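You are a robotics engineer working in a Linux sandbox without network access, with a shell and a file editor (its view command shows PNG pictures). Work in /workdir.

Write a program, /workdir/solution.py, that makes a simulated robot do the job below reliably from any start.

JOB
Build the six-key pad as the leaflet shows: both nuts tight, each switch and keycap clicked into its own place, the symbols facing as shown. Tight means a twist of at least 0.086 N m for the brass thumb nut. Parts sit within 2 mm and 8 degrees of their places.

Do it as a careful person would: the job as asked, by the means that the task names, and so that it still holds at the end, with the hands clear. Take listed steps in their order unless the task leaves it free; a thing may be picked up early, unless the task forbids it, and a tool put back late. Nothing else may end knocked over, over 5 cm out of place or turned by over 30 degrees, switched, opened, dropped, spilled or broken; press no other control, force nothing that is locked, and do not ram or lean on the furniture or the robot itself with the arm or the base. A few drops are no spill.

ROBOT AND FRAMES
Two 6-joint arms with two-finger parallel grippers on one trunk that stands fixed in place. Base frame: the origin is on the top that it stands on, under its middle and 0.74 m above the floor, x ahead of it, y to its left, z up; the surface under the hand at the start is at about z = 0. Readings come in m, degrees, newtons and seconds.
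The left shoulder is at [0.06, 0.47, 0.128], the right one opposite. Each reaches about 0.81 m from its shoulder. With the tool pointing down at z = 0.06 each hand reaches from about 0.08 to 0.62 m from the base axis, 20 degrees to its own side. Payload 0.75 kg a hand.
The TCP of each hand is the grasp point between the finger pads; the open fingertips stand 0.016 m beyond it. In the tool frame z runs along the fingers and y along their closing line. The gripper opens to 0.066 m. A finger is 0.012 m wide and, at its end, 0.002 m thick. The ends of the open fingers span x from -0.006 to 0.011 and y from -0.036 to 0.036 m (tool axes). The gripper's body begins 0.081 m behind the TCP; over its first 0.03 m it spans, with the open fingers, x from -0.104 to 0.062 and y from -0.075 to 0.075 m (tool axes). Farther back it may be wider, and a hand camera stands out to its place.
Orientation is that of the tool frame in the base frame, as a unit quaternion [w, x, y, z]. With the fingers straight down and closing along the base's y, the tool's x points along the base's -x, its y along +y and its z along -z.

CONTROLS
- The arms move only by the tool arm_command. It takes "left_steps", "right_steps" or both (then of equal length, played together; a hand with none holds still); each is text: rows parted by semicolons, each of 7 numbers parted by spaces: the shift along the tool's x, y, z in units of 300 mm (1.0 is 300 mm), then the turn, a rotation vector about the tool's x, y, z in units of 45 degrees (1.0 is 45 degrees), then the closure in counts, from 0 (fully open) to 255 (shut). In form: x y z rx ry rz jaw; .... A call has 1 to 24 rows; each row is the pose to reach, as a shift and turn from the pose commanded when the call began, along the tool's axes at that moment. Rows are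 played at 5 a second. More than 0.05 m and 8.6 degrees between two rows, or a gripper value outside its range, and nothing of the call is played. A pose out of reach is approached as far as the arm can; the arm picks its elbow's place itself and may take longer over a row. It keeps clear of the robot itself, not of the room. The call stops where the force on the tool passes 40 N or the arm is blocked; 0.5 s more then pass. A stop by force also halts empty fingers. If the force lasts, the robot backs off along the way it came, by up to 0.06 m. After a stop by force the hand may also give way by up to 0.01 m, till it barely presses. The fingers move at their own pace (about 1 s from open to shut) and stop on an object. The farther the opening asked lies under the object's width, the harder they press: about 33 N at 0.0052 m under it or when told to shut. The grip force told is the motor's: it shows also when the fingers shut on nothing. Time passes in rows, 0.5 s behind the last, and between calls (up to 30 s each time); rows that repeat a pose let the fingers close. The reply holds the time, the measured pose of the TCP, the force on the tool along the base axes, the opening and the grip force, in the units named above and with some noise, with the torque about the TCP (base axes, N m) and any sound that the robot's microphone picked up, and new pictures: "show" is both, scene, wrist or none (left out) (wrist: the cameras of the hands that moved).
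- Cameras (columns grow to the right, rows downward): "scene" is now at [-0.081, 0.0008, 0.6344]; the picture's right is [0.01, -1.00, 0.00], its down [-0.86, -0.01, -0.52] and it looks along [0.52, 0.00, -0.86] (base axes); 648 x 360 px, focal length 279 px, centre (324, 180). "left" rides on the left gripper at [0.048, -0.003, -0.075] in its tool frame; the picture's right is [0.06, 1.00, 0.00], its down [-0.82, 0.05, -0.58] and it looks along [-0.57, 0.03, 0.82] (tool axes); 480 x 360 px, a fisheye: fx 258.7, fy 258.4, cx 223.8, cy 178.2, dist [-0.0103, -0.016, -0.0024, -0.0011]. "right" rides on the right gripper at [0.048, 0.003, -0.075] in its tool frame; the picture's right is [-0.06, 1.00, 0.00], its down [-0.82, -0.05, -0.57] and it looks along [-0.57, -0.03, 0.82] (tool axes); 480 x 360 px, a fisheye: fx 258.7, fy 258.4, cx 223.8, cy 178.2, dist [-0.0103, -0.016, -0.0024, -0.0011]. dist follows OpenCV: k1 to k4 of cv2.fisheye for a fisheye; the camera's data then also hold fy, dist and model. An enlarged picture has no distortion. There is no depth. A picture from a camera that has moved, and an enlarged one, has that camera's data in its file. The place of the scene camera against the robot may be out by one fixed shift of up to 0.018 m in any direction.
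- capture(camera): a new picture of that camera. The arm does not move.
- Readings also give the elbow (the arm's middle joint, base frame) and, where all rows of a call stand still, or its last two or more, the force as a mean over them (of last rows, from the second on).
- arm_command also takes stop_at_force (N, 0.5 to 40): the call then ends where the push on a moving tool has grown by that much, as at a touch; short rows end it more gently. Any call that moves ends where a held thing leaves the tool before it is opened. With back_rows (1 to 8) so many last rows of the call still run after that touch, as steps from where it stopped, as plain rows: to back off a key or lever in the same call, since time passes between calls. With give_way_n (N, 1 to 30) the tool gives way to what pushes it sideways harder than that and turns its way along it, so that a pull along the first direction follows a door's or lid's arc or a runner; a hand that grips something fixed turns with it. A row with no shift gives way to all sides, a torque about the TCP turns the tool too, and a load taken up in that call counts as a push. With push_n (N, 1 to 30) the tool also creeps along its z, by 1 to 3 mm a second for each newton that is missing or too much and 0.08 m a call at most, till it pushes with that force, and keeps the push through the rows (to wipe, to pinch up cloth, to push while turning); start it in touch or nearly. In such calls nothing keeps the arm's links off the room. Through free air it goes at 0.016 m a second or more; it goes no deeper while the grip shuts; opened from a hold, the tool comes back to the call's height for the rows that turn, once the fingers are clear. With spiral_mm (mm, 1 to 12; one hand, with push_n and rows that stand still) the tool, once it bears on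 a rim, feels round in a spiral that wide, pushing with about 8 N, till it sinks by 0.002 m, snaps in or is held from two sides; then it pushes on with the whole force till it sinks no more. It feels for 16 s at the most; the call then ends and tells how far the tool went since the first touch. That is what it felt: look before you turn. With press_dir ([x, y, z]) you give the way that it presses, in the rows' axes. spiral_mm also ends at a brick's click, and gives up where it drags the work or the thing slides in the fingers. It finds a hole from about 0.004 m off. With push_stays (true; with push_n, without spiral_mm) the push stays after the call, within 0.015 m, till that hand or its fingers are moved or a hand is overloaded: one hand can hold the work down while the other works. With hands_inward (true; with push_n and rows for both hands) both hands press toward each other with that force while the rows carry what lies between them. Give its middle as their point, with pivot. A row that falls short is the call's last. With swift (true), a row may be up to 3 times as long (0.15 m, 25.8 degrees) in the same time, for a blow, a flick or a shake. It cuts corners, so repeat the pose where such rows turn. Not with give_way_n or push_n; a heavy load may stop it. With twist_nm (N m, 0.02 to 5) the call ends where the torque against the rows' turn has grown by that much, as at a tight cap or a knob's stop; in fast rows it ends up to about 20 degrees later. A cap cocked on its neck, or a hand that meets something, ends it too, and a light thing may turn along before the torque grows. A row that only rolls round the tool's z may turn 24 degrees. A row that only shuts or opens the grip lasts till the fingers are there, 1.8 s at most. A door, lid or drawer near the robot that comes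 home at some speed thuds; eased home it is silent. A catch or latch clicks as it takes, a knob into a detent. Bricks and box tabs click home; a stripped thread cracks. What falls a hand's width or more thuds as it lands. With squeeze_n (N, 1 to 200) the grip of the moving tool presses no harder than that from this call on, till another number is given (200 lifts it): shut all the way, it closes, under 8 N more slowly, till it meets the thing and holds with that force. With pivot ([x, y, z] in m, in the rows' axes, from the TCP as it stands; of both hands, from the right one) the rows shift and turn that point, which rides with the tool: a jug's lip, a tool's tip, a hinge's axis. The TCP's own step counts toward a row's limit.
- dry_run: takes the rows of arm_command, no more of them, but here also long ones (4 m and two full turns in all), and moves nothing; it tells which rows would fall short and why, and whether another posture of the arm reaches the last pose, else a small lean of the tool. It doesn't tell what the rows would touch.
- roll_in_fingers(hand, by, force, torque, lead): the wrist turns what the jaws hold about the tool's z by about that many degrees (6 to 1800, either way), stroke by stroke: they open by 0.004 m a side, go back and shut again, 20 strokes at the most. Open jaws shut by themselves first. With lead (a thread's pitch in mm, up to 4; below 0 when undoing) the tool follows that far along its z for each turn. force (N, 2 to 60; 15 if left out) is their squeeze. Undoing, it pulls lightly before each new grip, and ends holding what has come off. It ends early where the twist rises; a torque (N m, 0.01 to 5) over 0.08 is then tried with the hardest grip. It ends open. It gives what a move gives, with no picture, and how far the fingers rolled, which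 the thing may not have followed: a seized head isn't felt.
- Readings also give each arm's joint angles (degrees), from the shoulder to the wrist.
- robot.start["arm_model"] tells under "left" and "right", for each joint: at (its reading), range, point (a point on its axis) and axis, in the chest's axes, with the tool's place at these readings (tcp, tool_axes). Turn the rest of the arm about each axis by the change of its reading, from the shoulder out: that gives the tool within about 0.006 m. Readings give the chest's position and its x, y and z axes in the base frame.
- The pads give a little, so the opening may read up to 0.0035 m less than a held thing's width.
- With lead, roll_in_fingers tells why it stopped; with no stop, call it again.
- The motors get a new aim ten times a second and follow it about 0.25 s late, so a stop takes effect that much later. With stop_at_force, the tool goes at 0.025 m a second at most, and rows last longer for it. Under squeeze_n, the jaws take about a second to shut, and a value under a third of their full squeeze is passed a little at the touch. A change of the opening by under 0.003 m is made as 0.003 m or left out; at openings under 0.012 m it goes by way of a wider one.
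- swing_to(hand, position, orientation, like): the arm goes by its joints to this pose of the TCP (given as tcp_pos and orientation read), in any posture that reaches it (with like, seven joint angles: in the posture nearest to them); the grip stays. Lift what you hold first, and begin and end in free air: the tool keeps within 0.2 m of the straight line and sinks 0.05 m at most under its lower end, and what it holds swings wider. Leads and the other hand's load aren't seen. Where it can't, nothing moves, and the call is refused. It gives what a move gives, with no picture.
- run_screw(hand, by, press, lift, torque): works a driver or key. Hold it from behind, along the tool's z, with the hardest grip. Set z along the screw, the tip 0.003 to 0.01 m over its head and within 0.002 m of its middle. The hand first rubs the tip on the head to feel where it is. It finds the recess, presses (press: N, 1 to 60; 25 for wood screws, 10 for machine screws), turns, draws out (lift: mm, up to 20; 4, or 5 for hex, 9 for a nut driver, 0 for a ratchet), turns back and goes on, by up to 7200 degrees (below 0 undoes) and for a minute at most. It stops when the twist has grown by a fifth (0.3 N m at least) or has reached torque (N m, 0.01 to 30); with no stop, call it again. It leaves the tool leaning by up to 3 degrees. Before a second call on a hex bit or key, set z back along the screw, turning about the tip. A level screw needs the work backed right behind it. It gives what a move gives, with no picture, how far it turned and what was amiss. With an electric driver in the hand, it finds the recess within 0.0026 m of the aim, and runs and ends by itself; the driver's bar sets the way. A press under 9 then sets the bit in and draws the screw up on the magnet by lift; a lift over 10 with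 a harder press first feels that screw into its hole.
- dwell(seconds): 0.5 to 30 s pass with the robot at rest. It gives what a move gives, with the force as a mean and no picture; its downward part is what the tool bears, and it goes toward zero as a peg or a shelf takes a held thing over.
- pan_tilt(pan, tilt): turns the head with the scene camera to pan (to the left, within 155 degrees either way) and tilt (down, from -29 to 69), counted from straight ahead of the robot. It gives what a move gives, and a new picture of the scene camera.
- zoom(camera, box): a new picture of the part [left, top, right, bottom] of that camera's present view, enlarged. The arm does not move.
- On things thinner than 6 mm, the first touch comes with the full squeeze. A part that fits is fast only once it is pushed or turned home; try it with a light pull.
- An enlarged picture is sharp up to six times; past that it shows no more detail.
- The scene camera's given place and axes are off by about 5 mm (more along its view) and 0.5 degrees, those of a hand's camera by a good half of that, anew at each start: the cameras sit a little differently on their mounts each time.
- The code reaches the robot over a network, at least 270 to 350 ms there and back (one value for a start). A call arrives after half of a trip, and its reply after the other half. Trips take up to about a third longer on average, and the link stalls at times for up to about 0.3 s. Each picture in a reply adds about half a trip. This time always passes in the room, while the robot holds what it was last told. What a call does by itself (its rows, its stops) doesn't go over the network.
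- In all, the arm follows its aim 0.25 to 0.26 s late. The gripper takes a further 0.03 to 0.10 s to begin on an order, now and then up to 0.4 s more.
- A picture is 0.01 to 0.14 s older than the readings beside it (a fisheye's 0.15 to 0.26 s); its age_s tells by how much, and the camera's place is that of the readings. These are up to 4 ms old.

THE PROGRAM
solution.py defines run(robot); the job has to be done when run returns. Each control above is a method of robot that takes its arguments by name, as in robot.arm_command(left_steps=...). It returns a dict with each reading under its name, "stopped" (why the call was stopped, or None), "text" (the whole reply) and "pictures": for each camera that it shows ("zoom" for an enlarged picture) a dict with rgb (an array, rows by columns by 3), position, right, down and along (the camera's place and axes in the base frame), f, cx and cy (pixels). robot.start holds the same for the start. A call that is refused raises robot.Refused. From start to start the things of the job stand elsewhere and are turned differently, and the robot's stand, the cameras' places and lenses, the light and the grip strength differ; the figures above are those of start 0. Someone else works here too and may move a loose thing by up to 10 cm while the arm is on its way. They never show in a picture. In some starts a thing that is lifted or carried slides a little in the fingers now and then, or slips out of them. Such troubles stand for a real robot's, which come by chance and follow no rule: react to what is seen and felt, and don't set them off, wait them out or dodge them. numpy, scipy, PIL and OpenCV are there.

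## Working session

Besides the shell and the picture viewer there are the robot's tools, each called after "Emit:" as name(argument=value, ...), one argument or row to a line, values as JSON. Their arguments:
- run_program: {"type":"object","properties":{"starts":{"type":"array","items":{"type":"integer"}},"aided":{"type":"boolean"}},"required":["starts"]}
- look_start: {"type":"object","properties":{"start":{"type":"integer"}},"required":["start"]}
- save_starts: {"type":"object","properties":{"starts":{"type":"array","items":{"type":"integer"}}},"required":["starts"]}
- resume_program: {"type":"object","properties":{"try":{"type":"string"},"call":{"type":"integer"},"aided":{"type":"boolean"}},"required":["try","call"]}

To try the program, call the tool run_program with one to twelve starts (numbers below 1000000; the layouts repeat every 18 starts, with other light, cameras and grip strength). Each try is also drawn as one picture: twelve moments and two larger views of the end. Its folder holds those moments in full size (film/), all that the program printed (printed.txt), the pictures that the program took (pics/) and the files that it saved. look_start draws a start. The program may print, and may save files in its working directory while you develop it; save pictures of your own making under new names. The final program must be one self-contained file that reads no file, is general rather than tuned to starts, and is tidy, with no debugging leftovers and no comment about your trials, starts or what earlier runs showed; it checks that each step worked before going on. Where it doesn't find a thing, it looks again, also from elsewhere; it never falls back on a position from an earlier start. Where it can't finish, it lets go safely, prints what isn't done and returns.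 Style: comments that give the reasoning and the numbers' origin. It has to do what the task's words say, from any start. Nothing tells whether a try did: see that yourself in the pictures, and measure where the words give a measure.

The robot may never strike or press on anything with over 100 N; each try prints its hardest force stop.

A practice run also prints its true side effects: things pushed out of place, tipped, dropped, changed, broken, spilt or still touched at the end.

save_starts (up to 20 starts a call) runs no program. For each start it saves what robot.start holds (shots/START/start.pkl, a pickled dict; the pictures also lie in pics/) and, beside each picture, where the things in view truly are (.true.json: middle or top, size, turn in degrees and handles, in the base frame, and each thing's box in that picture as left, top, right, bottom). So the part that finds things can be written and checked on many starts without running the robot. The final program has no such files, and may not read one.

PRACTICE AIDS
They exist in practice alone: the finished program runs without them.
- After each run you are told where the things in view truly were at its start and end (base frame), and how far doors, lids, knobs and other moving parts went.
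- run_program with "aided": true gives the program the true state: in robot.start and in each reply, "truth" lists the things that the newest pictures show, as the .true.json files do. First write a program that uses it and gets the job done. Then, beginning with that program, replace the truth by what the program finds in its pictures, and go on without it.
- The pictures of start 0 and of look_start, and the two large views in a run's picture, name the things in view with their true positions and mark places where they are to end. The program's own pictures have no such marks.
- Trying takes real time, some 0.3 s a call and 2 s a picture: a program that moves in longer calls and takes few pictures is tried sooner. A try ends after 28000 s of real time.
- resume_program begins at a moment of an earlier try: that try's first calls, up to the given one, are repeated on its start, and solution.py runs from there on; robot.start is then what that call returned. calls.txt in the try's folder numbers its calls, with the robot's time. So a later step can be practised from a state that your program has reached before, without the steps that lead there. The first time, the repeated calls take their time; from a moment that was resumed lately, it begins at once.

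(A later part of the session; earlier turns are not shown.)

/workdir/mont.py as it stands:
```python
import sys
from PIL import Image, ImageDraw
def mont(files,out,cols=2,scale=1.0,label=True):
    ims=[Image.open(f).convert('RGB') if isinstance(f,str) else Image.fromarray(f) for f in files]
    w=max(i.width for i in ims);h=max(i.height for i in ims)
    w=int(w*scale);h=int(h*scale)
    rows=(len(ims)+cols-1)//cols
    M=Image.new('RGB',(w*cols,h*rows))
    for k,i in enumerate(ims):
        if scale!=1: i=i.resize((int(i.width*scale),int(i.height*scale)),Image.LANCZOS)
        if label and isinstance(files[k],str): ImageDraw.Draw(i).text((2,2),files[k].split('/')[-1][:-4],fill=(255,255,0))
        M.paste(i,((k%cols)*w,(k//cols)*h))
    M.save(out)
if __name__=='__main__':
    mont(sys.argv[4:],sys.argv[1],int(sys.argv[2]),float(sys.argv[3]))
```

Emit:
run_program(
  starts=[105],
  aided=true,
)

```text
start 105: the program ran to its end; ended at 166 s after 108 calls; force stops 0; side effects: none; picture: runs/016_start105/film.png
truly, at the start (base frame, m): keypad base middle [0.265, 0.011, 0.016], turned -88.0 degrees; keypad circuit board middle [0.36, 0.226, 0.016], turned -91.0 degrees; switch plate middle [0.348, -0.218, 0.017], turned -89.0 degrees; brass thumb nut middle [0.435, -0.025, 0.006], turned 0.0 degrees; brass thumb nut middle [0.355, -0.023, 0.006], turned 155.0 degrees; red key switch middle [0.169, 0.346, 0.008], turned -101.0 degrees; yellow key switch middle [0.19, 0.146, 0.008], turned -99.0 degrees; blue key switch middle [0.341, 0.387, 0.008], turned 75.0 degrees; brown key switch middle [0.179, -0.024, 0.008], turned 49.0 degrees; green key switch middle [0.371, 0.08, 0.008], turned 54.0 degrees; purple key switch middle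 [0.416, 0.201, 0.008], turned -38.0 degrees; white keycap middle [0.225, -0.154, 0.006], turned 2.0 degrees; teal keycap middle [0.17, -0.273, 0.006], turned -116.0 degrees; grey keycap middle [0.207, -0.227, 0.006], turned -130.0 degrees; orange keycap middle [0.388, -0.095, 0.006], turned -50.0 degrees; black keycap middle [0.132, 0.075, 0.006], turned 134.0 degrees
truly, at the end (base frame, m): keypad base middle [0.265, 0.011, 0.016], turned -88.0 degrees; keypad circuit board middle [0.273, 0.012, 0.021], turned -88.0 degrees; switch plate middle [0.264, 0.01, 0.023], turned -88.0 degrees; brass thumb nut middle [0.435, -0.025, 0.006], turned 0.0 degrees; brass thumb nut middle [0.355, -0.023, 0.006], turned 155.0 degrees; red key switch middle [0.169, 0.346, 0.008], turned -101.0 degrees; yellow key switch middle [0.19, 0.146, 0.008], turned -99.0 degrees; blue key switch middle [0.341, 0.387, 0.008], turned 75.0 degrees; brown key switch middle [0.179, -0.024, 0.008], turned 49.0 degrees; green key switch middle [0.371, 0.08, 0.008], turned 54.0 degrees; purple key switch middle [0.416, 0.201, 0.008], turned -38.0 degrees; white keycap middle [0.225, -0.154, 0.006], turned 2.0 degrees; teal keycap middle [0.17, -0.273, 0.006], turned -116.0 degrees; grey keycap middle [0.207, -0.227, 0.006], turned -130.0 degrees; orange keycap middle [0.388, -0.095, 0.006], turned -50.0 degrees; black keycap middle [0.132, 0.075, 0.006], turned 134.0 degrees
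cal [1.37 1.84 0.96 1.14 1.74 0.89] [-0.39 -0.14  0.19  2.31  0.18 -2.42] [ 2.93 -0.33 16.03 -0.06 -0.03 -0.02]
cal [3.79 1.2  1.85 1.33 1.59 1.95 1.96] [-0.11 -0.01 -0.34  0.1   0.87  1.72] [ 3.44  0.67 15.83 -0.12 -0.11 -0.03]
CHECKPOINT cal 36
 sight keypad circuit board 1 0.94 359 [-1.04 -8.24  0.47 -0.01 -0.01 -0.55]
 sight keypad circuit board 2 0.92 356 [ 0.22  0.02 -0.13  0.    0.01 -0.01]
 at True [ 0.27 -0.65  0.27  0.13  0.09  0.12]
 gap 30.9 
 inhand keypad circuit board 3 0.96 365 [ 0.29 -0.16  0.11 -0.18 -0.18 -0.14] gap 30.9
 inhand  4 0.91 366 [ 0.01  0.   -0.04  0.04 -0.01 -0.01] gap 30.9
 sight pad 5 0.89 288 [-0.26  0.35  0.12 -0.01 -0.01 -0.03]
 sight pad 6 0.82 256 [-0.06  0.01 -0.05 -0.01  0.01 -0.01]
settled False [[-74.2    0.69  34.81]
 [ 75.8    0.99  34.66]]
down [[-74.23  -0.14  26.3 ]
 [ 75.77  -0.26  26.33]] [ 0.7 -1.5  2.2]
 inhand  7 0.93 365 [-0.01 -0.02  0.06 -0.24 -0.04 -0.01] gap 30.9
down [[-75.07  -0.2   19.81]
 [ 74.93  -0.32  19.62]] [ 0.5 -2.1  1.8]
 inhand  8 0.94 365 [-0.01 -0.02  0.06 -0.05 -0.06 -0.03] gap 30.9
 sight seated 9 0.95 353 [-0.4  -0.84 -0.38 -0.12 -0.17 -0.01]
 sight  10 0.88 803 [-0.31 -0.4  -0.53  0.74 -0.36 -0.01]
CHECKPOINT board 73
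 sight switch plate 11 0.99 350 [-2.5  -1.82 -0.09  0.    0.05 -0.51]
 sight switch plate 12 1.0 367 [ 0.25 -0.3  -0.15  0.01  0.   -0.  ]
 at True [-0.24 -0.12 -0.52  0.11  0.01 -0.1 ]
 gap 31.6 
 inhand switch plate 13 0.97 389 [-0.63  0.15  0.49  0.58  0.44  0.06] gap 31.6
 inhand  14 0.98 388 [ 0.01 -0.05  0.01 -0.31 -0.03  0.02] gap 31.6
 sight pad 15 0.86 335 [ 0.17 -0.19 -0.   -0.02  0.02  0.01]
 sight pad 16 0.83 299 [ 0.03  0.24 -0.   -0.01 -0.01  0.02]
settled False [[-74.38   0.42  31.57]
 [ 75.62   0.19  31.91]]
down [[-74.9   -0.17  24.37]
 [ 75.1   -0.51  24.73]] [0.9 2.  2.1]
 inhand  17 1.0 390 [-0.01  0.03  0.   -0.2  -0.07  0.02] gap 31.6
down [[-75.3   -0.02  21.07]
 [ 74.7   -0.39  21.43]] [0.7 1.2 2.2]
 inhand  18 0.99 393 [-0.01  0.03 -0.01 -0.31 -0.04  0.02] gap 31.6
 sight seated 19 0.99 360 [ 0.21 -0.68  0.3   0.24 -0.01  0.  ]
 sight  20 0.93 802 [-0.05 -0.24 -0.02  0.78  0.2  -0.01]
CHECKPOINT plate 108
```

```bash
cd /workdir; d=$(ls -d runs/* | tail -1); cut -c1-200 $d/printed.txt; python3 mont.py pics/t.png 5 0.6 $d/d0*.png
```

```text
cal [1.37 1.84 0.96 1.14 1.74 0.89] [-0.39 -0.14  0.19  2.31  0.18 -2.42] [ 2.93 -0.33 16.03 -0.06 -0.03 -0.02]
cal [3.79 1.2  1.85 1.33 1.59 1.95 1.96] [-0.11 -0.01 -0.34  0.1   0.87  1.72] [ 3.44  0.67 15.83 -0.12 -0.11 -0.03]
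CHECKPOINT cal 36
 sight keypad circuit board 1 0.94 359 [-1.04 -8.24  0.47 -0.01 -0.01 -0.55]
 sight keypad circuit board 2 0.92 356 [ 0.22  0.02 -0.13  0.    0.01 -0.01]
 at True [ 0.27 -0.65  0.27  0.13  0.09  0.12]
 gap 30.9 
 inhand keypad circuit board 3 0.96 365 [ 0.29 -0.16  0.11 -0.18 -0.18 -0.14] gap 30.9
 inhand  4 0.91 366 [ 0.01  0.   -0.04  0.04 -0.01 -0.01] gap 30.9
 sight pad 5 0.89 288 [-0.26  0.35  0.12 -0.01 -0.01 -0.03]
 sight pad 6 0.82 256 [-0.06  0.01 -0.05 -0.01  0.01 -0.01]
settled False [[-74.2    0.69  34.81]
 [ 75.8    0.99  34.66]]
down [[-74.23  -0.14  26.3 ]
 [ 75.77  -0.26  26.33]] [ 0.7 -1.5  2.2]
 inhand  7 0.93 365 [-0.01 -0.02  0.06 -0.24 -0.04 -0.01] gap 30.9
down [[-75.07  -0.2   19.81]
 [ 74.93  -0.32  19.62]] [ 0.5 -2.1  1.8]
 inhand  8 0.94 365 [-0.01 -0.02  0.06 -0.05 -0.06 -0.03] gap 30.9
 sight seated 9 0.95 353 [-0.4  -0.84 -0.38 -0.12 -0.17 -0.01]
 sight  10 0.88 803 [-0.31 -0.4  -0.53  0.74 -0.36 -0.01]
CHECKPOINT board 73
 sight switch plate 11 0.99 350 [-2.5  -1.82 -0.09  0.    0.05 -0.51]
 sight switch plate 12 1.0 367 [ 0.25 -0.3  -0.15  0.01  0.   -0.  ]
 at True [-0.24 -0.12 -0.52  0.11  0.01 -0.1 ]
 gap 31.6 
 inhand switch plate 13 0.97 389 [-0.63  0.15  0.49  0.58  0.44  0.06] gap 31.6
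 inhand  14 0.98 388 [ 0.01 -0.05  0.01 -0.31 -0.03  0.02] gap 31.6
 sight pad 15 0.86 335 [ 0.17 -0.19 -0.   -0.02  0.02  0.01]
 sight pad 16 0.83 299 [ 0.03  0.24 -0.   -0.01 -0.01  0.02]
settled False [[-74.38   0.42  31.57]
 [ 75.62   0.19  31.91]]
down [[-74.9   -0.17  24.37]
 [ 75.1   -0.51  24.73]] [0.9 2.  2.1]
 inhand  17 1.0 390 [-0.01  0.03  0.   -0.2  -0.07  0.02] gap 31.6
down [[-75.3   -0.02  21.07]
 [ 74.7   -0.39  21.43]] [0.7 1.2 2.2]
 inhand  18 0.99 393 [-0.01  0.03 -0.01 -0.31 -0.04  0.02] gap 31.6
 sight seated 19 0.99 360 [ 0.21 -0.68  0.3   0.24 -0.01  0.  ]
 sight  20 0.93 802 [-0.05 -0.24 -0.02  0.78  0.2  -0.01]
CHECKPOINT plate 108
```

```bash
cd /workdir && ls && wc -l src/* dev/*.py solution.py && ls -d runs/* | tail -5
```

```text
dev
mont.py
pics
runs
shots
solution.py
src
start0
      0 src/__pycache__
     85 src/a_geometry.py
    185 src/b_shapes.py
    186 src/c_vision.py
     70 src/d_arm.py
    227 src/e_hand.py
     19 dev/a1.py
     22 dev/a2.py
     42 dev/a3.py
     48 dev/a4.py
     34 dev/a5.py
     24 dev/a6.py
     14 dev/a7.py
     21 dev/b1.py
      9 dev/b2.py
     35 dev/b3.py
     13 dev/b4.py
     43 dev/b5.py
     52 dev/b6.py
     43 dev/b7.py
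     18 dev/b8.py
     18 dev/b9.py
     53 dev/dv.py
     69 dev/exp.py
     25 dev/harness.py
     78 dev/lib0.py
    156 dev/vis0.py
     24 solution.py
   1613 totalwc: src/__pycache__: Is a directory
```

```bash
cd /workdir && cat src/a_geometry.py src/b_shapes.py
```

```text
import time

import cv2
import numpy as np
from scipy.optimize import least_squares, linear_sum_assignment
from scipy.spatial import ConvexHull
from scipy.spatial.transform import Rotation

MM = 1e-3
DEG = np.pi / 180


# ---------------------------------------------------------------- poses (4 x 4, metres)

def pose(R=None, p=None):
    T = np.eye(4)
    if R is not None:
        T[:3, :3] = R
    if p is not None:
        T[:3, 3] = p
    return T


def shift(x=0.0, y=0.0, z=0.0):
    return pose(p=(x, y, z))


def cross_matrix(v):
    return np.array([[0, -v[2], v[1]], [v[2], 0, -v[0]], [-v[1], v[0], 0]])


def rotation(vector):
    return cv2.Rodrigues(np.array(vector, float))[0]


def turn(axis, degrees):
    return pose(rotation(np.eye(3)["xyz".index(axis)] * degrees * DEG))


def inverse(T):
    return pose(T[:3, :3].T, -T[:3, :3].T @ T[:3, 3])


def apply(T, points):
    return np.asarray(points) @ T[:3, :3].T + T[:3, 3]


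def from_vector(x):
    """Pose from a shift and a rotation vector."""
    return pose(rotation(x[3:]), x[:3])


def to_vector(T):
    return np.r_[T[:3, 3], Rotation.from_matrix(T[:3, :3]).as_rotvec()]


def distance(A, B):
    return float(np.linalg.norm(A[:3, 3] - B[:3, 3]))


def angle(A, B):
    """Degrees between the orientations of two poses."""
    return float(np.arccos(np.clip((np.trace(A[:3, :3].T @ B[:3, :3]) - 1) / 2, -1, 1)) / DEG)


def tilt(T):
    """Degrees between a pose's z axis and the vertical."""
    return float(np.arccos(np.clip(T[2, 2], -1, 1)) / DEG)


def bearing(v):
    return float(np.arctan2(v[1], v[0]) / DEG)


def wrap(degrees, period=360):
    return (degrees + period / 2) % period - period / 2


def unit(v):
    return v / (np.linalg.norm(v, axis=-1, keepdims=True) + 1e-12)


def nearest_rotation(M):
    u, _, vt = np.linalg.svd(M)
    return u @ vt
from a_geometry import *


# ---------------------------------------------------------------- wire models

def rect(w, d, z, x=0.0, y=0.0):
    return np.array([[x + w / 2, y + d / 2, z], [x - w / 2, y + d / 2, z],
                     [x - w / 2, y - d / 2, z], [x + w / 2, y - d / 2, z]])


def ring(r, z, x=0.0, y=0.0, n=24):
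    a = np.arange(n) * 2 * np.pi / n
    return np.c_[x + r * np.cos(a), y + r * np.sin(a), np.full(n, z)]


class Shape:
    """What a camera can see of a thing: straight edges, and convex solids that hide edges.

    Built in millimetres, kept in metres. An edge is a row of its two ends and, on a round
    wall, the normals of the two facets beside it: such an edge shows only on the outline.
    """

    def __init__(self):
        self.edges = np.zeros((0, 12))
        self.solids = []
        self.corners = np.zeros((0, 3))

    def line(self, a, b, normals=(0,) * 6):
        self.edges = np.r_[self.edges, [np.r_[np.multiply(a, MM), np.multiply(b, MM), normals]]]
        return self

    def loop(self, points):
        for a, b in zip(points, np.roll(points, -1, 0)):
            self.line(a, b)
        return self

    def solid(self, *outlines):
        points = np.concatenate(outlines) * MM
        self.solids.append(np.unique(ConvexHull(points).equations.round(7), axis=0))
        self.corners = np.r_[self.corners, points]
        return self

    def prism(self, low, high, smooth=False, loops=(True, True)):
        self.solid(low, high)
        for outline, drawn in zip((low, high), loops):
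            if drawn:
                self.loop(outline)
        n = unit(np.cross(np.roll(low, -1, 0) - low, high - low))
        for i in range(len(low)):
            self.line(low[i], high[i], np.r_[n[i - 1], n[i]] if smooth else (0,) * 6)
        return self

    def add(self, other, T=np.eye(4), edges=True):
        """Joins another shape at pose T; without its edges it only hides things."""
        R = T[:3, :3]
        if edges:
            e = other.edges
            moved = np.c_[apply(T, e[:, :3]), apply(T, e[:, 3:6]), e[:, 6:9] @ R.T, e[:, 9:] @ R.T]
            self.edges = np.r_[self.edges, moved]
            self.corners = np.r_[self.corners, apply(T, other.corners)]
        self.solids += [planes @ inverse(T) for planes in other.solids]
        return self

    def hides(self, points, eye):
        """Which of the points are hidden from the eye (both in the shape's frame)."""
        hidden = np.zeros(len(points), bool)
        for planes in self.solids:
            # Clip each line of sight against the solid, shrunk so that its own edges stay out.
            depth = points @ planes[:, :3].T + planes[:, 3] + 0.06 * MM
            rate = (eye - points) @ planes[:, :3].T
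            rate[np.abs(rate) < 1e-12] = 1e-12
            t = -depth / rate
            hidden |= np.where(rate < 0, t, 0).max(1).clip(0) < np.where(rate > 0, t, 1).min(1).clip(None, 1)
        return hidden


# All sizes (mm) were measured by fitting these models to enlarged hand-camera pictures.
# The pad's frame: origin under the base's middle, x along the row of keys, orange stripe at -y.
STUD_X = (-75.0, 75.0)
KEY_X = tuple(19.0 * (i - 2.5) for i in range(6))
DECK_Z, SEAT_Z, STUD_TOP = 15.0, 19.0, 31.0
BOARD_THICK, PLATE_THICK, NUT_HEIGHT, CAP_HEIGHT = 1.6, 5.0, 12.0, 11.0
PLATE_TOP = SEAT_Z + BOARD_THICK + PLATE_THICK


def rounded(w, d, r, z):
    arc = ring(r, 0, n=16)
    return np.array([corner + arc[(4 * i + k) % 16]
                     for i, corner in enumerate(rect(w - 2 * r, d - 2 * r, z)) for k in range(5)])


def base_shape():
    s = Shape().prism(rounded(189.8, 83.9, 8, 12), rounded(186.2, 80.1, 6.5, DECK_Z), True)
    s.solid(rounded(189.8, 83.9, 8, 1), rounded(189.8, 83.9, 8, 12))
    for y in (-9, 9):
        s.prism(rect(120, 3.1, DECK_Z, y=y), rect(120, 3.1, 18.7, y=y))
    for x in STUD_X:
        s.prism(ring(6.03, DECK_Z, x, n=6), ring(6.03, 18.9, x, n=6))
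        s.prism(ring(2.05, SEAT_Z, x, n=12), ring(2.05, STUD_TOP - 1.1, x, n=12), True, (False, False))
        s.prism(ring(2.05, STUD_TOP - 1.1, x, n=12), ring(1.22, STUD_TOP, x, n=12), True, (False, True))
    return s.loop(rect(170.2, 5.15, DECK_Z + 0.05, y=-33.95))


def board_shape():
    top = BOARD_THICK
    s = Shape().solid(rect(170, 32, 0), rect(170, 32, top)).solid(rect(34, 20, 0, -43, 24), rect(34, 20, top, -43, 24))
    outline = np.array([(85, 16), (-26, 16), (-26, 34), (-60, 34), (-60, 16), (-85, 16), (-85, -16), (85, -16)])
    for z in (0, top):
        s.loop(np.c_[outline, np.full(8, z)])
    for x in STUD_X + KEY_X:
        s.loop(ring(4.1, top, x, n=16)).loop(ring(2.3 if x in STUD_X else 2.16, top, x, n=16))
    return s


def plate_shape():
    top = PLATE_THICK
    s = Shape().prism(rect(170, 32, 0), rect(170, 32, top))
    for x in STUD_X:
        s.loop(ring(2.2, top, x, n=16))
    for x in KEY_X:
        s.loop(rect(14.24, 14.24, top, x))
    return s


def nut_shape():
    return Shape().prism(ring(8.9, 3), ring(8.9, NUT_HEIGHT), True).loop(ring(2.39, NUT_HEIGHT, n=16))


def switch_shape():
    """Origin in the middle of the flange's underside, which comes to lie on the plate."""
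    s = Shape().prism(ring(1.25, -7.9, n=12), ring(1.82, -4.9, n=12), True)
    for (low_w, low_z), (high_w, high_z) in (((12.2, -4.9), (13.95, -3.05)), ((13.95, -3.05), (13.95, 0)),
                                             ((15.5, 0), (15.5, 1.15)), ((14.65, 1.15), (13.45, 6.7))):
        s.prism(rect(low_w, low_w, low_z), rect(high_w, high_w, high_z))
    for w, d in ((3.7, 1.4), (1.4, 3.7)):
        s.prism(rect(w, d, 6.7), rect(w, d, 11))
    return s


def triangle(back, point):
    return [(back, -3.7), (point, 0), (back, 3.7)]


def cap_shape(symbol):
    s = Shape().prism(rect(18, 18, 0), rect(15.5, 15.5, CAP_HEIGHT))
    for outline in symbol:
        s.loop(np.c_[np.array(outline)[:, :2], np.full(len(outline), CAP_HEIGHT)])
    return s


SYMBOLS = {"white": [triangle(4.9, 0), triangle(0, -4.9)],
           "teal": [triangle(-3, 4.2)],
           "grey": [triangle(-4.9, 0), triangle(0, 4.9)],
           "orange": [rect(6.4, 6.4, 0)],
           "black": [rect(8.7, 2, 0)],
           "pink": [[(4.3, 1), (1, 1), (1, 4.3), (-1, 4.3), (-1, 1), (-4.3, 1),
                     (-4.3, -1), (-1, -1), (-1, -4.3), (1, -4.3), (1, -1), (4.3, -1)]]}


# The tool's frame has its origin between the very ends of the fingers, as found by touching the table.

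def both_fingers(gap, *points):
    """Points of a finger (y outward from its pad) on both sides, at an opening of `gap` mm."""
    return [np.array([(x, side * (gap / 2 + y), z) for x, y, z in points]) for side in (-1, 1)]


def finger_shape(gap):
    """The fingers' outline near their tips, as the hand's camera sees it."""
    s = Shape()
    for front, outer, rear, knee, root in both_fingers(gap, (4.5, 0.17, 1.8), (4.5, 1.74, 1.8), (-4.82, -0.12, 0.06),
                                                       (9.73, 11.5, -22.5), (-15.7, 2.94, -29.5)):
        s.line(front, rear).line(front, outer).line(outer, knee).line(rear, root)
    return s


def finger_screen(gap):
    """What the fingers hide from the hand's camera, with about 0.4 mm to spare."""
    s = Shape()
    for points in both_fingers(gap, (5.7, -0.3, 0.4), (5.7, 2.1, 0.4), (-5.2, -0.5, 0.4), (-5.2, 2.5, 0.4),
                               (18, 27, -60), (18, 5, -60), (-33, 7, -75), (-33, 45, -75)):
        s.solid(points)
    for points in both_fingers(gap, (23, 8, -56), (23, 36, -56), (27, 8, -70), (27, 36, -70),
                               (-28, 8, -95), (-28, 50, -95)):
        s.solid(points)
    return s
```

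```bash
cd /workdir && cat src/c_vision.py src/d_arm.py
```

```text
from b_shapes import *


# ---------------------------------------------------------------- pictures and model fitting

class Picture:
    """A camera's picture with its lens; `pose` is the camera's pose in the robot's base frame."""

    def __init__(self, data):
        self.rgb = data["rgb"]
        self.height, self.width = self.rgb.shape[:2]
        axes = np.stack([data["right"], data["down"], data["along"]], 1)
        self.pose = pose(nearest_rotation(axes), data["position"])
        self.focal = np.array([data["f"], data.get("fy", data["f"])])
        self.centre = np.array([data["cx"], data["cy"]]) - 0.5      # pixel middles count from 0.5
        self.fisheye = data.get("dist")
        self.smooth = cv2.GaussianBlur(self.rgb.astype(np.float32), (0, 0), 1.0)

    def _bend(self, theta):
        return 1 + sum(k * theta ** (2 * i + 2) for i, k in enumerate(self.fisheye))

    def pixels(self, points):
        """Where points, given in the camera's frame, show."""
        if self.fisheye is None:
            return points[:, :2] / np.maximum(points[:, 2:], 1e-4) * self.focal + self.centre
        r = np.hypot(points[:, :1], points[:, 1:2]) + 1e-12
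        theta = np.arctan2(r, points[:, 2:])
        return points[:, :2] / r * theta * self._bend(theta) * self.focal + self.centre

    def rays(self, pixels):
        m = (np.atleast_2d(pixels) - self.centre) / self.focal
        if self.fisheye is None:
            return unit(np.c_[m, np.ones(len(m))])
        bent = theta = np.linalg.norm(m, axis=1, keepdims=True) + 1e-12
        for _ in range(6):
            theta = bent / self._bend(theta)
        return np.c_[m / bent * np.sin(theta), np.cos(theta)]

    def project(self, points):
        return self.pixels(apply(inverse(self.pose), np.atleast_2d(points)))

    def on_level(self, pixels, z):
        """Where the pixels' rays meet the level plane at height z."""
        rays = self.rays(pixels) @ self.pose[:3, :3].T
        return self.pose[:3, 3] + rays * ((z - self.pose[2, 3]) / np.minimum(rays[:, 2:], -1e-3))

    def inside(self, pixels, margin=3):
        return ((pixels > margin) & (pixels < np.array([self.width, self.height]) - 1 - margin)).all(1)


class Outline:
    """Points every few pixels along the edges of a shape at pose T that a picture shows."""

    def __init__(self, picture, shape, T, step=5.0, screen=None, clip=True):
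        view = inverse(picture.pose) @ T
        eye, e = inverse(view)[:3, 3], shape.edges
        sight = eye - e[:, :3]
        sides = (e[:, 6:9] * sight).sum(1) * (e[:, 9:] * sight).sum(1)
        a, b = apply(view, e[:, :3]), apply(view, e[:, 3:6])
        length = np.linalg.norm(picture.pixels(a) - picture.pixels(b), axis=1).clip(0, 3000)
        # Carrying the remainder from edge to edge samples a ring of short edges evenly, too.
        reach = np.cumsum(np.where(sides <= 0, length, 0))
        at = np.arange(step / 2, reach[-1], step)
        i = np.searchsorted(reach, at)
        along = e[i, 3:6] - e[i, :3]
        points = e[i, 3:6] - along * ((reach[i] - at) / length[i])[:, None]
        seen = apply(view, points)
        keep = (seen[:, 2] > 0.01) & (picture.inside(picture.pixels(seen)) | (not clip))
        keep[keep] = ~shape.hides(points[keep], eye)
        if screen is not None:
            keep[keep] = ~screen.hides(apply(T, points[keep]), picture.pose[:3, 3])
        self.picture, self.points, self.edge = picture, points[keep], i[keep]
        self.pixels = picture.pixels(seen[keep])
        self.tangents = unit(picture.pixels(apply(view, self.points + unit(along[keep]) * 1e-4)) - self.pixels)
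        self.normals = self.tangents[:, ::-1] * (-1, 1)

    def match(self, radius):
        """Finds the picture's edge across each point, within `radius` pixels."""
        offsets = np.arange(-radius - 1, radius + 1.01, 0.5)
        profile = 0
        for slide in (-1.5, 0, 1.5):
            at = (self.pixels + self.tangents * slide)[:, None] + self.normals[:, None] * offsets[:, None]
            profile = profile + cv2.remap(self.picture.smooth, at.astype(np.float32), None, cv2.INTER_LINEAR,
                                          borderMode=cv2.BORDER_REPLICATE) / 3
        # The grain grows with the root of the brightness, so slopes are judged against that.
        profile = profile * 4 / np.sqrt(profile.mean(1, keepdims=True) + 8)
        slope = np.linalg.norm(profile[:, 2:] - profile[:, :-2], axis=2)
        before, here, after, offsets = slope[:, :-2], slope[:, 1:-1], slope[:, 2:], offsets[2:-2]
        merit = ((here >= before) & (here >= after)) * here / (here + 3) * np.exp(-0.8 * (offsets / radius) ** 2)
        best = np.arange(len(merit)), merit.argmax(1)
        a, b, c = before[best], here[best], after[best]
        offset = offsets[best[1]] + 0.5 * np.clip(0.5 * (a - c) / np.minimum(a - 2 * b + c, -1e-6), -1, 1)
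        self.found = self.pixels + self.normals * offset[:, None]
        self.weights = (merit[best] > 0) * (b > 0.8) * (b / (b + 2)) ** 2      # 0.8: the grain's slope

    def misfit(self, T):
        """Distances (pixels) to the found edges at pose T, and their change with a step of T."""
        view = inverse(self.picture.pose) @ T
        seen = apply(view, self.points)
        pixels = self.picture.pixels(seen)
        pull = np.stack([((self.picture.pixels(seen + axis * 1e-6) - pixels) * self.normals).sum(1) / 1e-6
                         for axis in view[:3, :3].T], 1)
        return ((self.found - pixels) * self.normals).sum(1), np.c_[pull, np.cross(self.points, pull)]


class Fit:
    """A fitted pose, the share of the model's edges that the pictures confirm, and its information."""

    def __init__(self, T, share=0.0, count=0, information=np.zeros((6, 6))):
        self.pose, self.share, self.count, self.information = T, share, count, information


def refine(pictures, shape, T, prior=None, radii=(8, 5, 3, 2), screen=None):
    """Moves a shape from pose T till its edges lie on those of the pictures.

    prior(T) gives what else is known of the pose, as misfits in standard deviations.
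    """
    start = T
    prior = prior or (lambda T: to_vector(inverse(start) @ T) / ((20 * MM,) * 3 + (10 * DEG,) * 3))
    for radius in radii:
        outlines = [o for o in (Outline(p, shape, T, screen=screen) for p in pictures) if len(o.points)]
        if sum(len(o.points) for o in outlines) < 12:
            return Fit(T)
        for outline in outlines:
            outline.match(radius)
        found = np.concatenate([o.weights for o in outlines])
        known = prior(T)
        slope = np.stack([(prior(T @ from_vector(step * 1e-6)) - known) / 1e-6 for step in np.eye(6)], 1)
        for width in (0.5, 0.3, 0.2, 0.2):
            misfit, J = (np.concatenate(x) for x in zip(*(o.misfit(T) for o in outlines)))
            # Neighbouring points share their errors, so ten of them count as one of 1 px.
            weights = 0.1 * found / (1 + (misfit / max(0.5, radius * width)) ** 2)
            information = J.T @ (J * weights[:, None])
            T = T @ from_vector(np.linalg.solve(information + slope.T @ slope + np.eye(6) * 1e-3,
                                                J.T @ (misfit * weights) - slope.T @ prior(T)))
    return Fit(T, float(np.mean((np.abs(misfit) < 1) * np.minimum(1, found / 0.4))), len(found), information)


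class EdgeMap:
    """A shrunken picture's edge strength in eight directions, to try many poses quickly."""

    def __init__(self, picture, shrink, reach):
        self.picture, self.shrink, self.reach = picture, shrink, int(np.ceil(reach / shrink))
        size = round(picture.width / shrink), round(picture.height / shrink)
        self.scale = np.divide(size, (picture.width, picture.height))
        small = cv2.resize(picture.rgb.astype(np.float32), size, interpolation=cv2.INTER_AREA)
        small = cv2.GaussianBlur(8 * np.sqrt(small + 8), (0, 0), 0.8)
        gx, gy = cv2.Sobel(small, -1, 1, 0) / 8, cv2.Sobel(small, -1, 0, 1) / 8
        xx, xy, yy = (gx * gx).sum(2), (gx * gy).sum(2), (gy * gy).sum(2)
        strength = np.sqrt(xx + yy)
        self.pad = 2 * self.reach + 1
        self.maps = []
        for a in np.arange(8) * np.pi / 4:
            agree = ((xx - yy) * np.cos(a) + 2 * xy * np.sin(a)) / (xx + yy + 1e-6)
            merit = np.maximum(agree, 0) ** 2 * strength ** 2 / (strength ** 2 + 2.0 ** 2)
            self.maps.append(np.pad(merit.astype(np.float32), self.pad, constant_values=0.1))

    def slide(self, shape, T, screen=None):
        """The best merit of the shape's outline when slid over the picture, and the pose for it."""
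        outline = Outline(self.picture, shape, T, 2.5 * self.shrink, screen, clip=False)
        r = self.reach
        at = np.round((outline.pixels + 0.5) * self.scale - 0.5).astype(int) + self.pad
        near = ((at >= r) & (at < np.array(self.maps[0].shape[::-1]) - r)).all(1)
        if near.sum() < 8:
            return 0.0, T
        bins = np.round(np.arctan2(outline.normals[:, 1], outline.normals[:, 0]) / (np.pi / 8)).astype(int) % 8
        total = sum(self.maps[k][v - r:v + r + 1, u - r:u + r + 1] for (u, v), k in zip(at[near], bins[near]))
        v, u = np.unravel_index(total.argmax(), total.shape)
        middle = apply(inverse(self.picture.pose) @ T, outline.points[near].mean(0))
        ray = self.picture.rays(self.picture.pixels(middle[None]) + (np.array([u, v]) - r) / self.scale)[0]
        step = self.picture.pose[:3, :3] @ (ray * np.linalg.norm(middle) - middle)
        return float(total.max() / (near.sum() + 5)), shift(*step) @ T


def search(picture, shape, guesses, reach, detail, prior=None, screen=None, tries=3):
    """The best fit that starts within `reach` (m) of one of the guessed poses.

    `detail` (m) is how far a guess's outline may be off in form; it sets the coarseness.
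    """
    density = picture.focal[0] / distance(picture.pose, guesses[0])
    shrink = max(1.0, detail * density)
    edges = EdgeMap(picture, shrink, reach * density)
    ranked = sorted((edges.slide(shape, T, screen) for T in guesses), key=lambda found: -found[0])
    radii = [r for r in (16, 10, 6, 4) if r < 3.5 * shrink] + [3, 2, 2]
    return max((refine([picture], shape, T, prior, radii, screen) for _, T in ranked[:tries]),
               key=lambda fit: fit.share)
from c_vision import *


# ---------------------------------------------------------------- the arm's geometry and its errors

JOINTS = [0, 1, 3, 4, 5, 6]             # the third of the seven readings is no joint
GIVE = np.array([0, 0.134, 0.118, 0, 0, 0])     # degrees that shoulder and elbow yield to 1 N m
DOWN = pose(np.diag([-1.0, 1.0, -1.0]))  # fingers down, camera looking along the base's x


def reading(reply, side):
    w, x, y, z = reply[side + "_orientation"]
    return pose(Rotation.from_quat([x, y, z, w]).as_matrix(), reply[side + "_tcp_pos"])


class Chain:
    """An arm's kinematics from robot.start["arm_model"]; joint angles are in degrees."""

    def __init__(self, start, side):
        model, chest = start["arm_model"][side], np.array(start["chest position"])
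        self.at = np.array(model["at"])[JOINTS]
        self.limits = np.array(model["range"])[JOINTS]
        self.points = np.array(model["point"])[JOINTS] + chest
        self.axes = unit(np.array(model["axis"])[JOINTS])
        self.home = pose(nearest_rotation(np.array(model["tool_axes"]).T), np.array(model["tcp"]) + chest)
        self.offsets, self.mount, self.flange = np.zeros(6), np.eye(4), np.eye(4)

    def frames(self, q):
        """The tool's pose, and a point on each joint's axis and that axis."""
        T, points, axes = self.mount, [], []
        for axis, point, a in zip(self.axes, self.points, (q + self.offsets - self.at) * DEG):
            points.append(T[:3, :3] @ point + T[:3, 3])
            axes.append(T[:3, :3] @ axis)
            R = rotation(axis * a)
            T = T @ pose(R, point - R @ point)
        return T @ self.home @ self.flange, np.array(points), np.array(axes)

    def tool(self, q):
        return self.frames(q)[0]

    def jacobian(self, q):
        T, points, axes = self.frames(q)
        return T, np.r_[np.cross(axes, T[:3, 3] - points).T, axes.T] * DEG

    def solve(self, goal, q):
        """The joint angles near q for a pose, or None."""
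        for _ in range(25):
            T, J = self.jacobian(q)
            miss = np.r_[goal[:3, 3] - T[:3, 3], to_vector(goal @ inverse(T))[3:]]
            if np.abs(miss).max() < 2e-6:
                return q
            step = np.linalg.solve(J.T @ J + 1e-10 * np.eye(6), J.T @ miss)
            q = q + step * min(1, 25 / np.abs(step).max())
        return None

    def loads(self, q):
        """Gravity's torque on each joint (N m), with guessed link masses."""
        T, points, axes = self.frames(q)
        middles = np.r_[(points[1:5] + points[2:6]) / 2, [apply(T, (0, 0, -0.09))]]
        weights = np.outer((0.8, 0.4, 0.35, 0.3, 0.6), (0, 0, -9.81))
        return np.array([np.cross(middles[max(j - 1, 0):] - points[j], weights[max(j - 1, 0):]).sum(0) @ axes[j]
                         for j in range(6)])

    def slack(self, q):
        """How far each joint sags under its order, and how far friction lets it trail (degrees).

        Both were fitted to the readings after some 250 free moves.
        """
        load = self.loads(q)
        return load * GIVE, (0.1, 0.1, 0.08, 0.18, 0.2, 0.18) + np.abs(load) * (0, 0.09, 0.08, 0, 0, 0)
```

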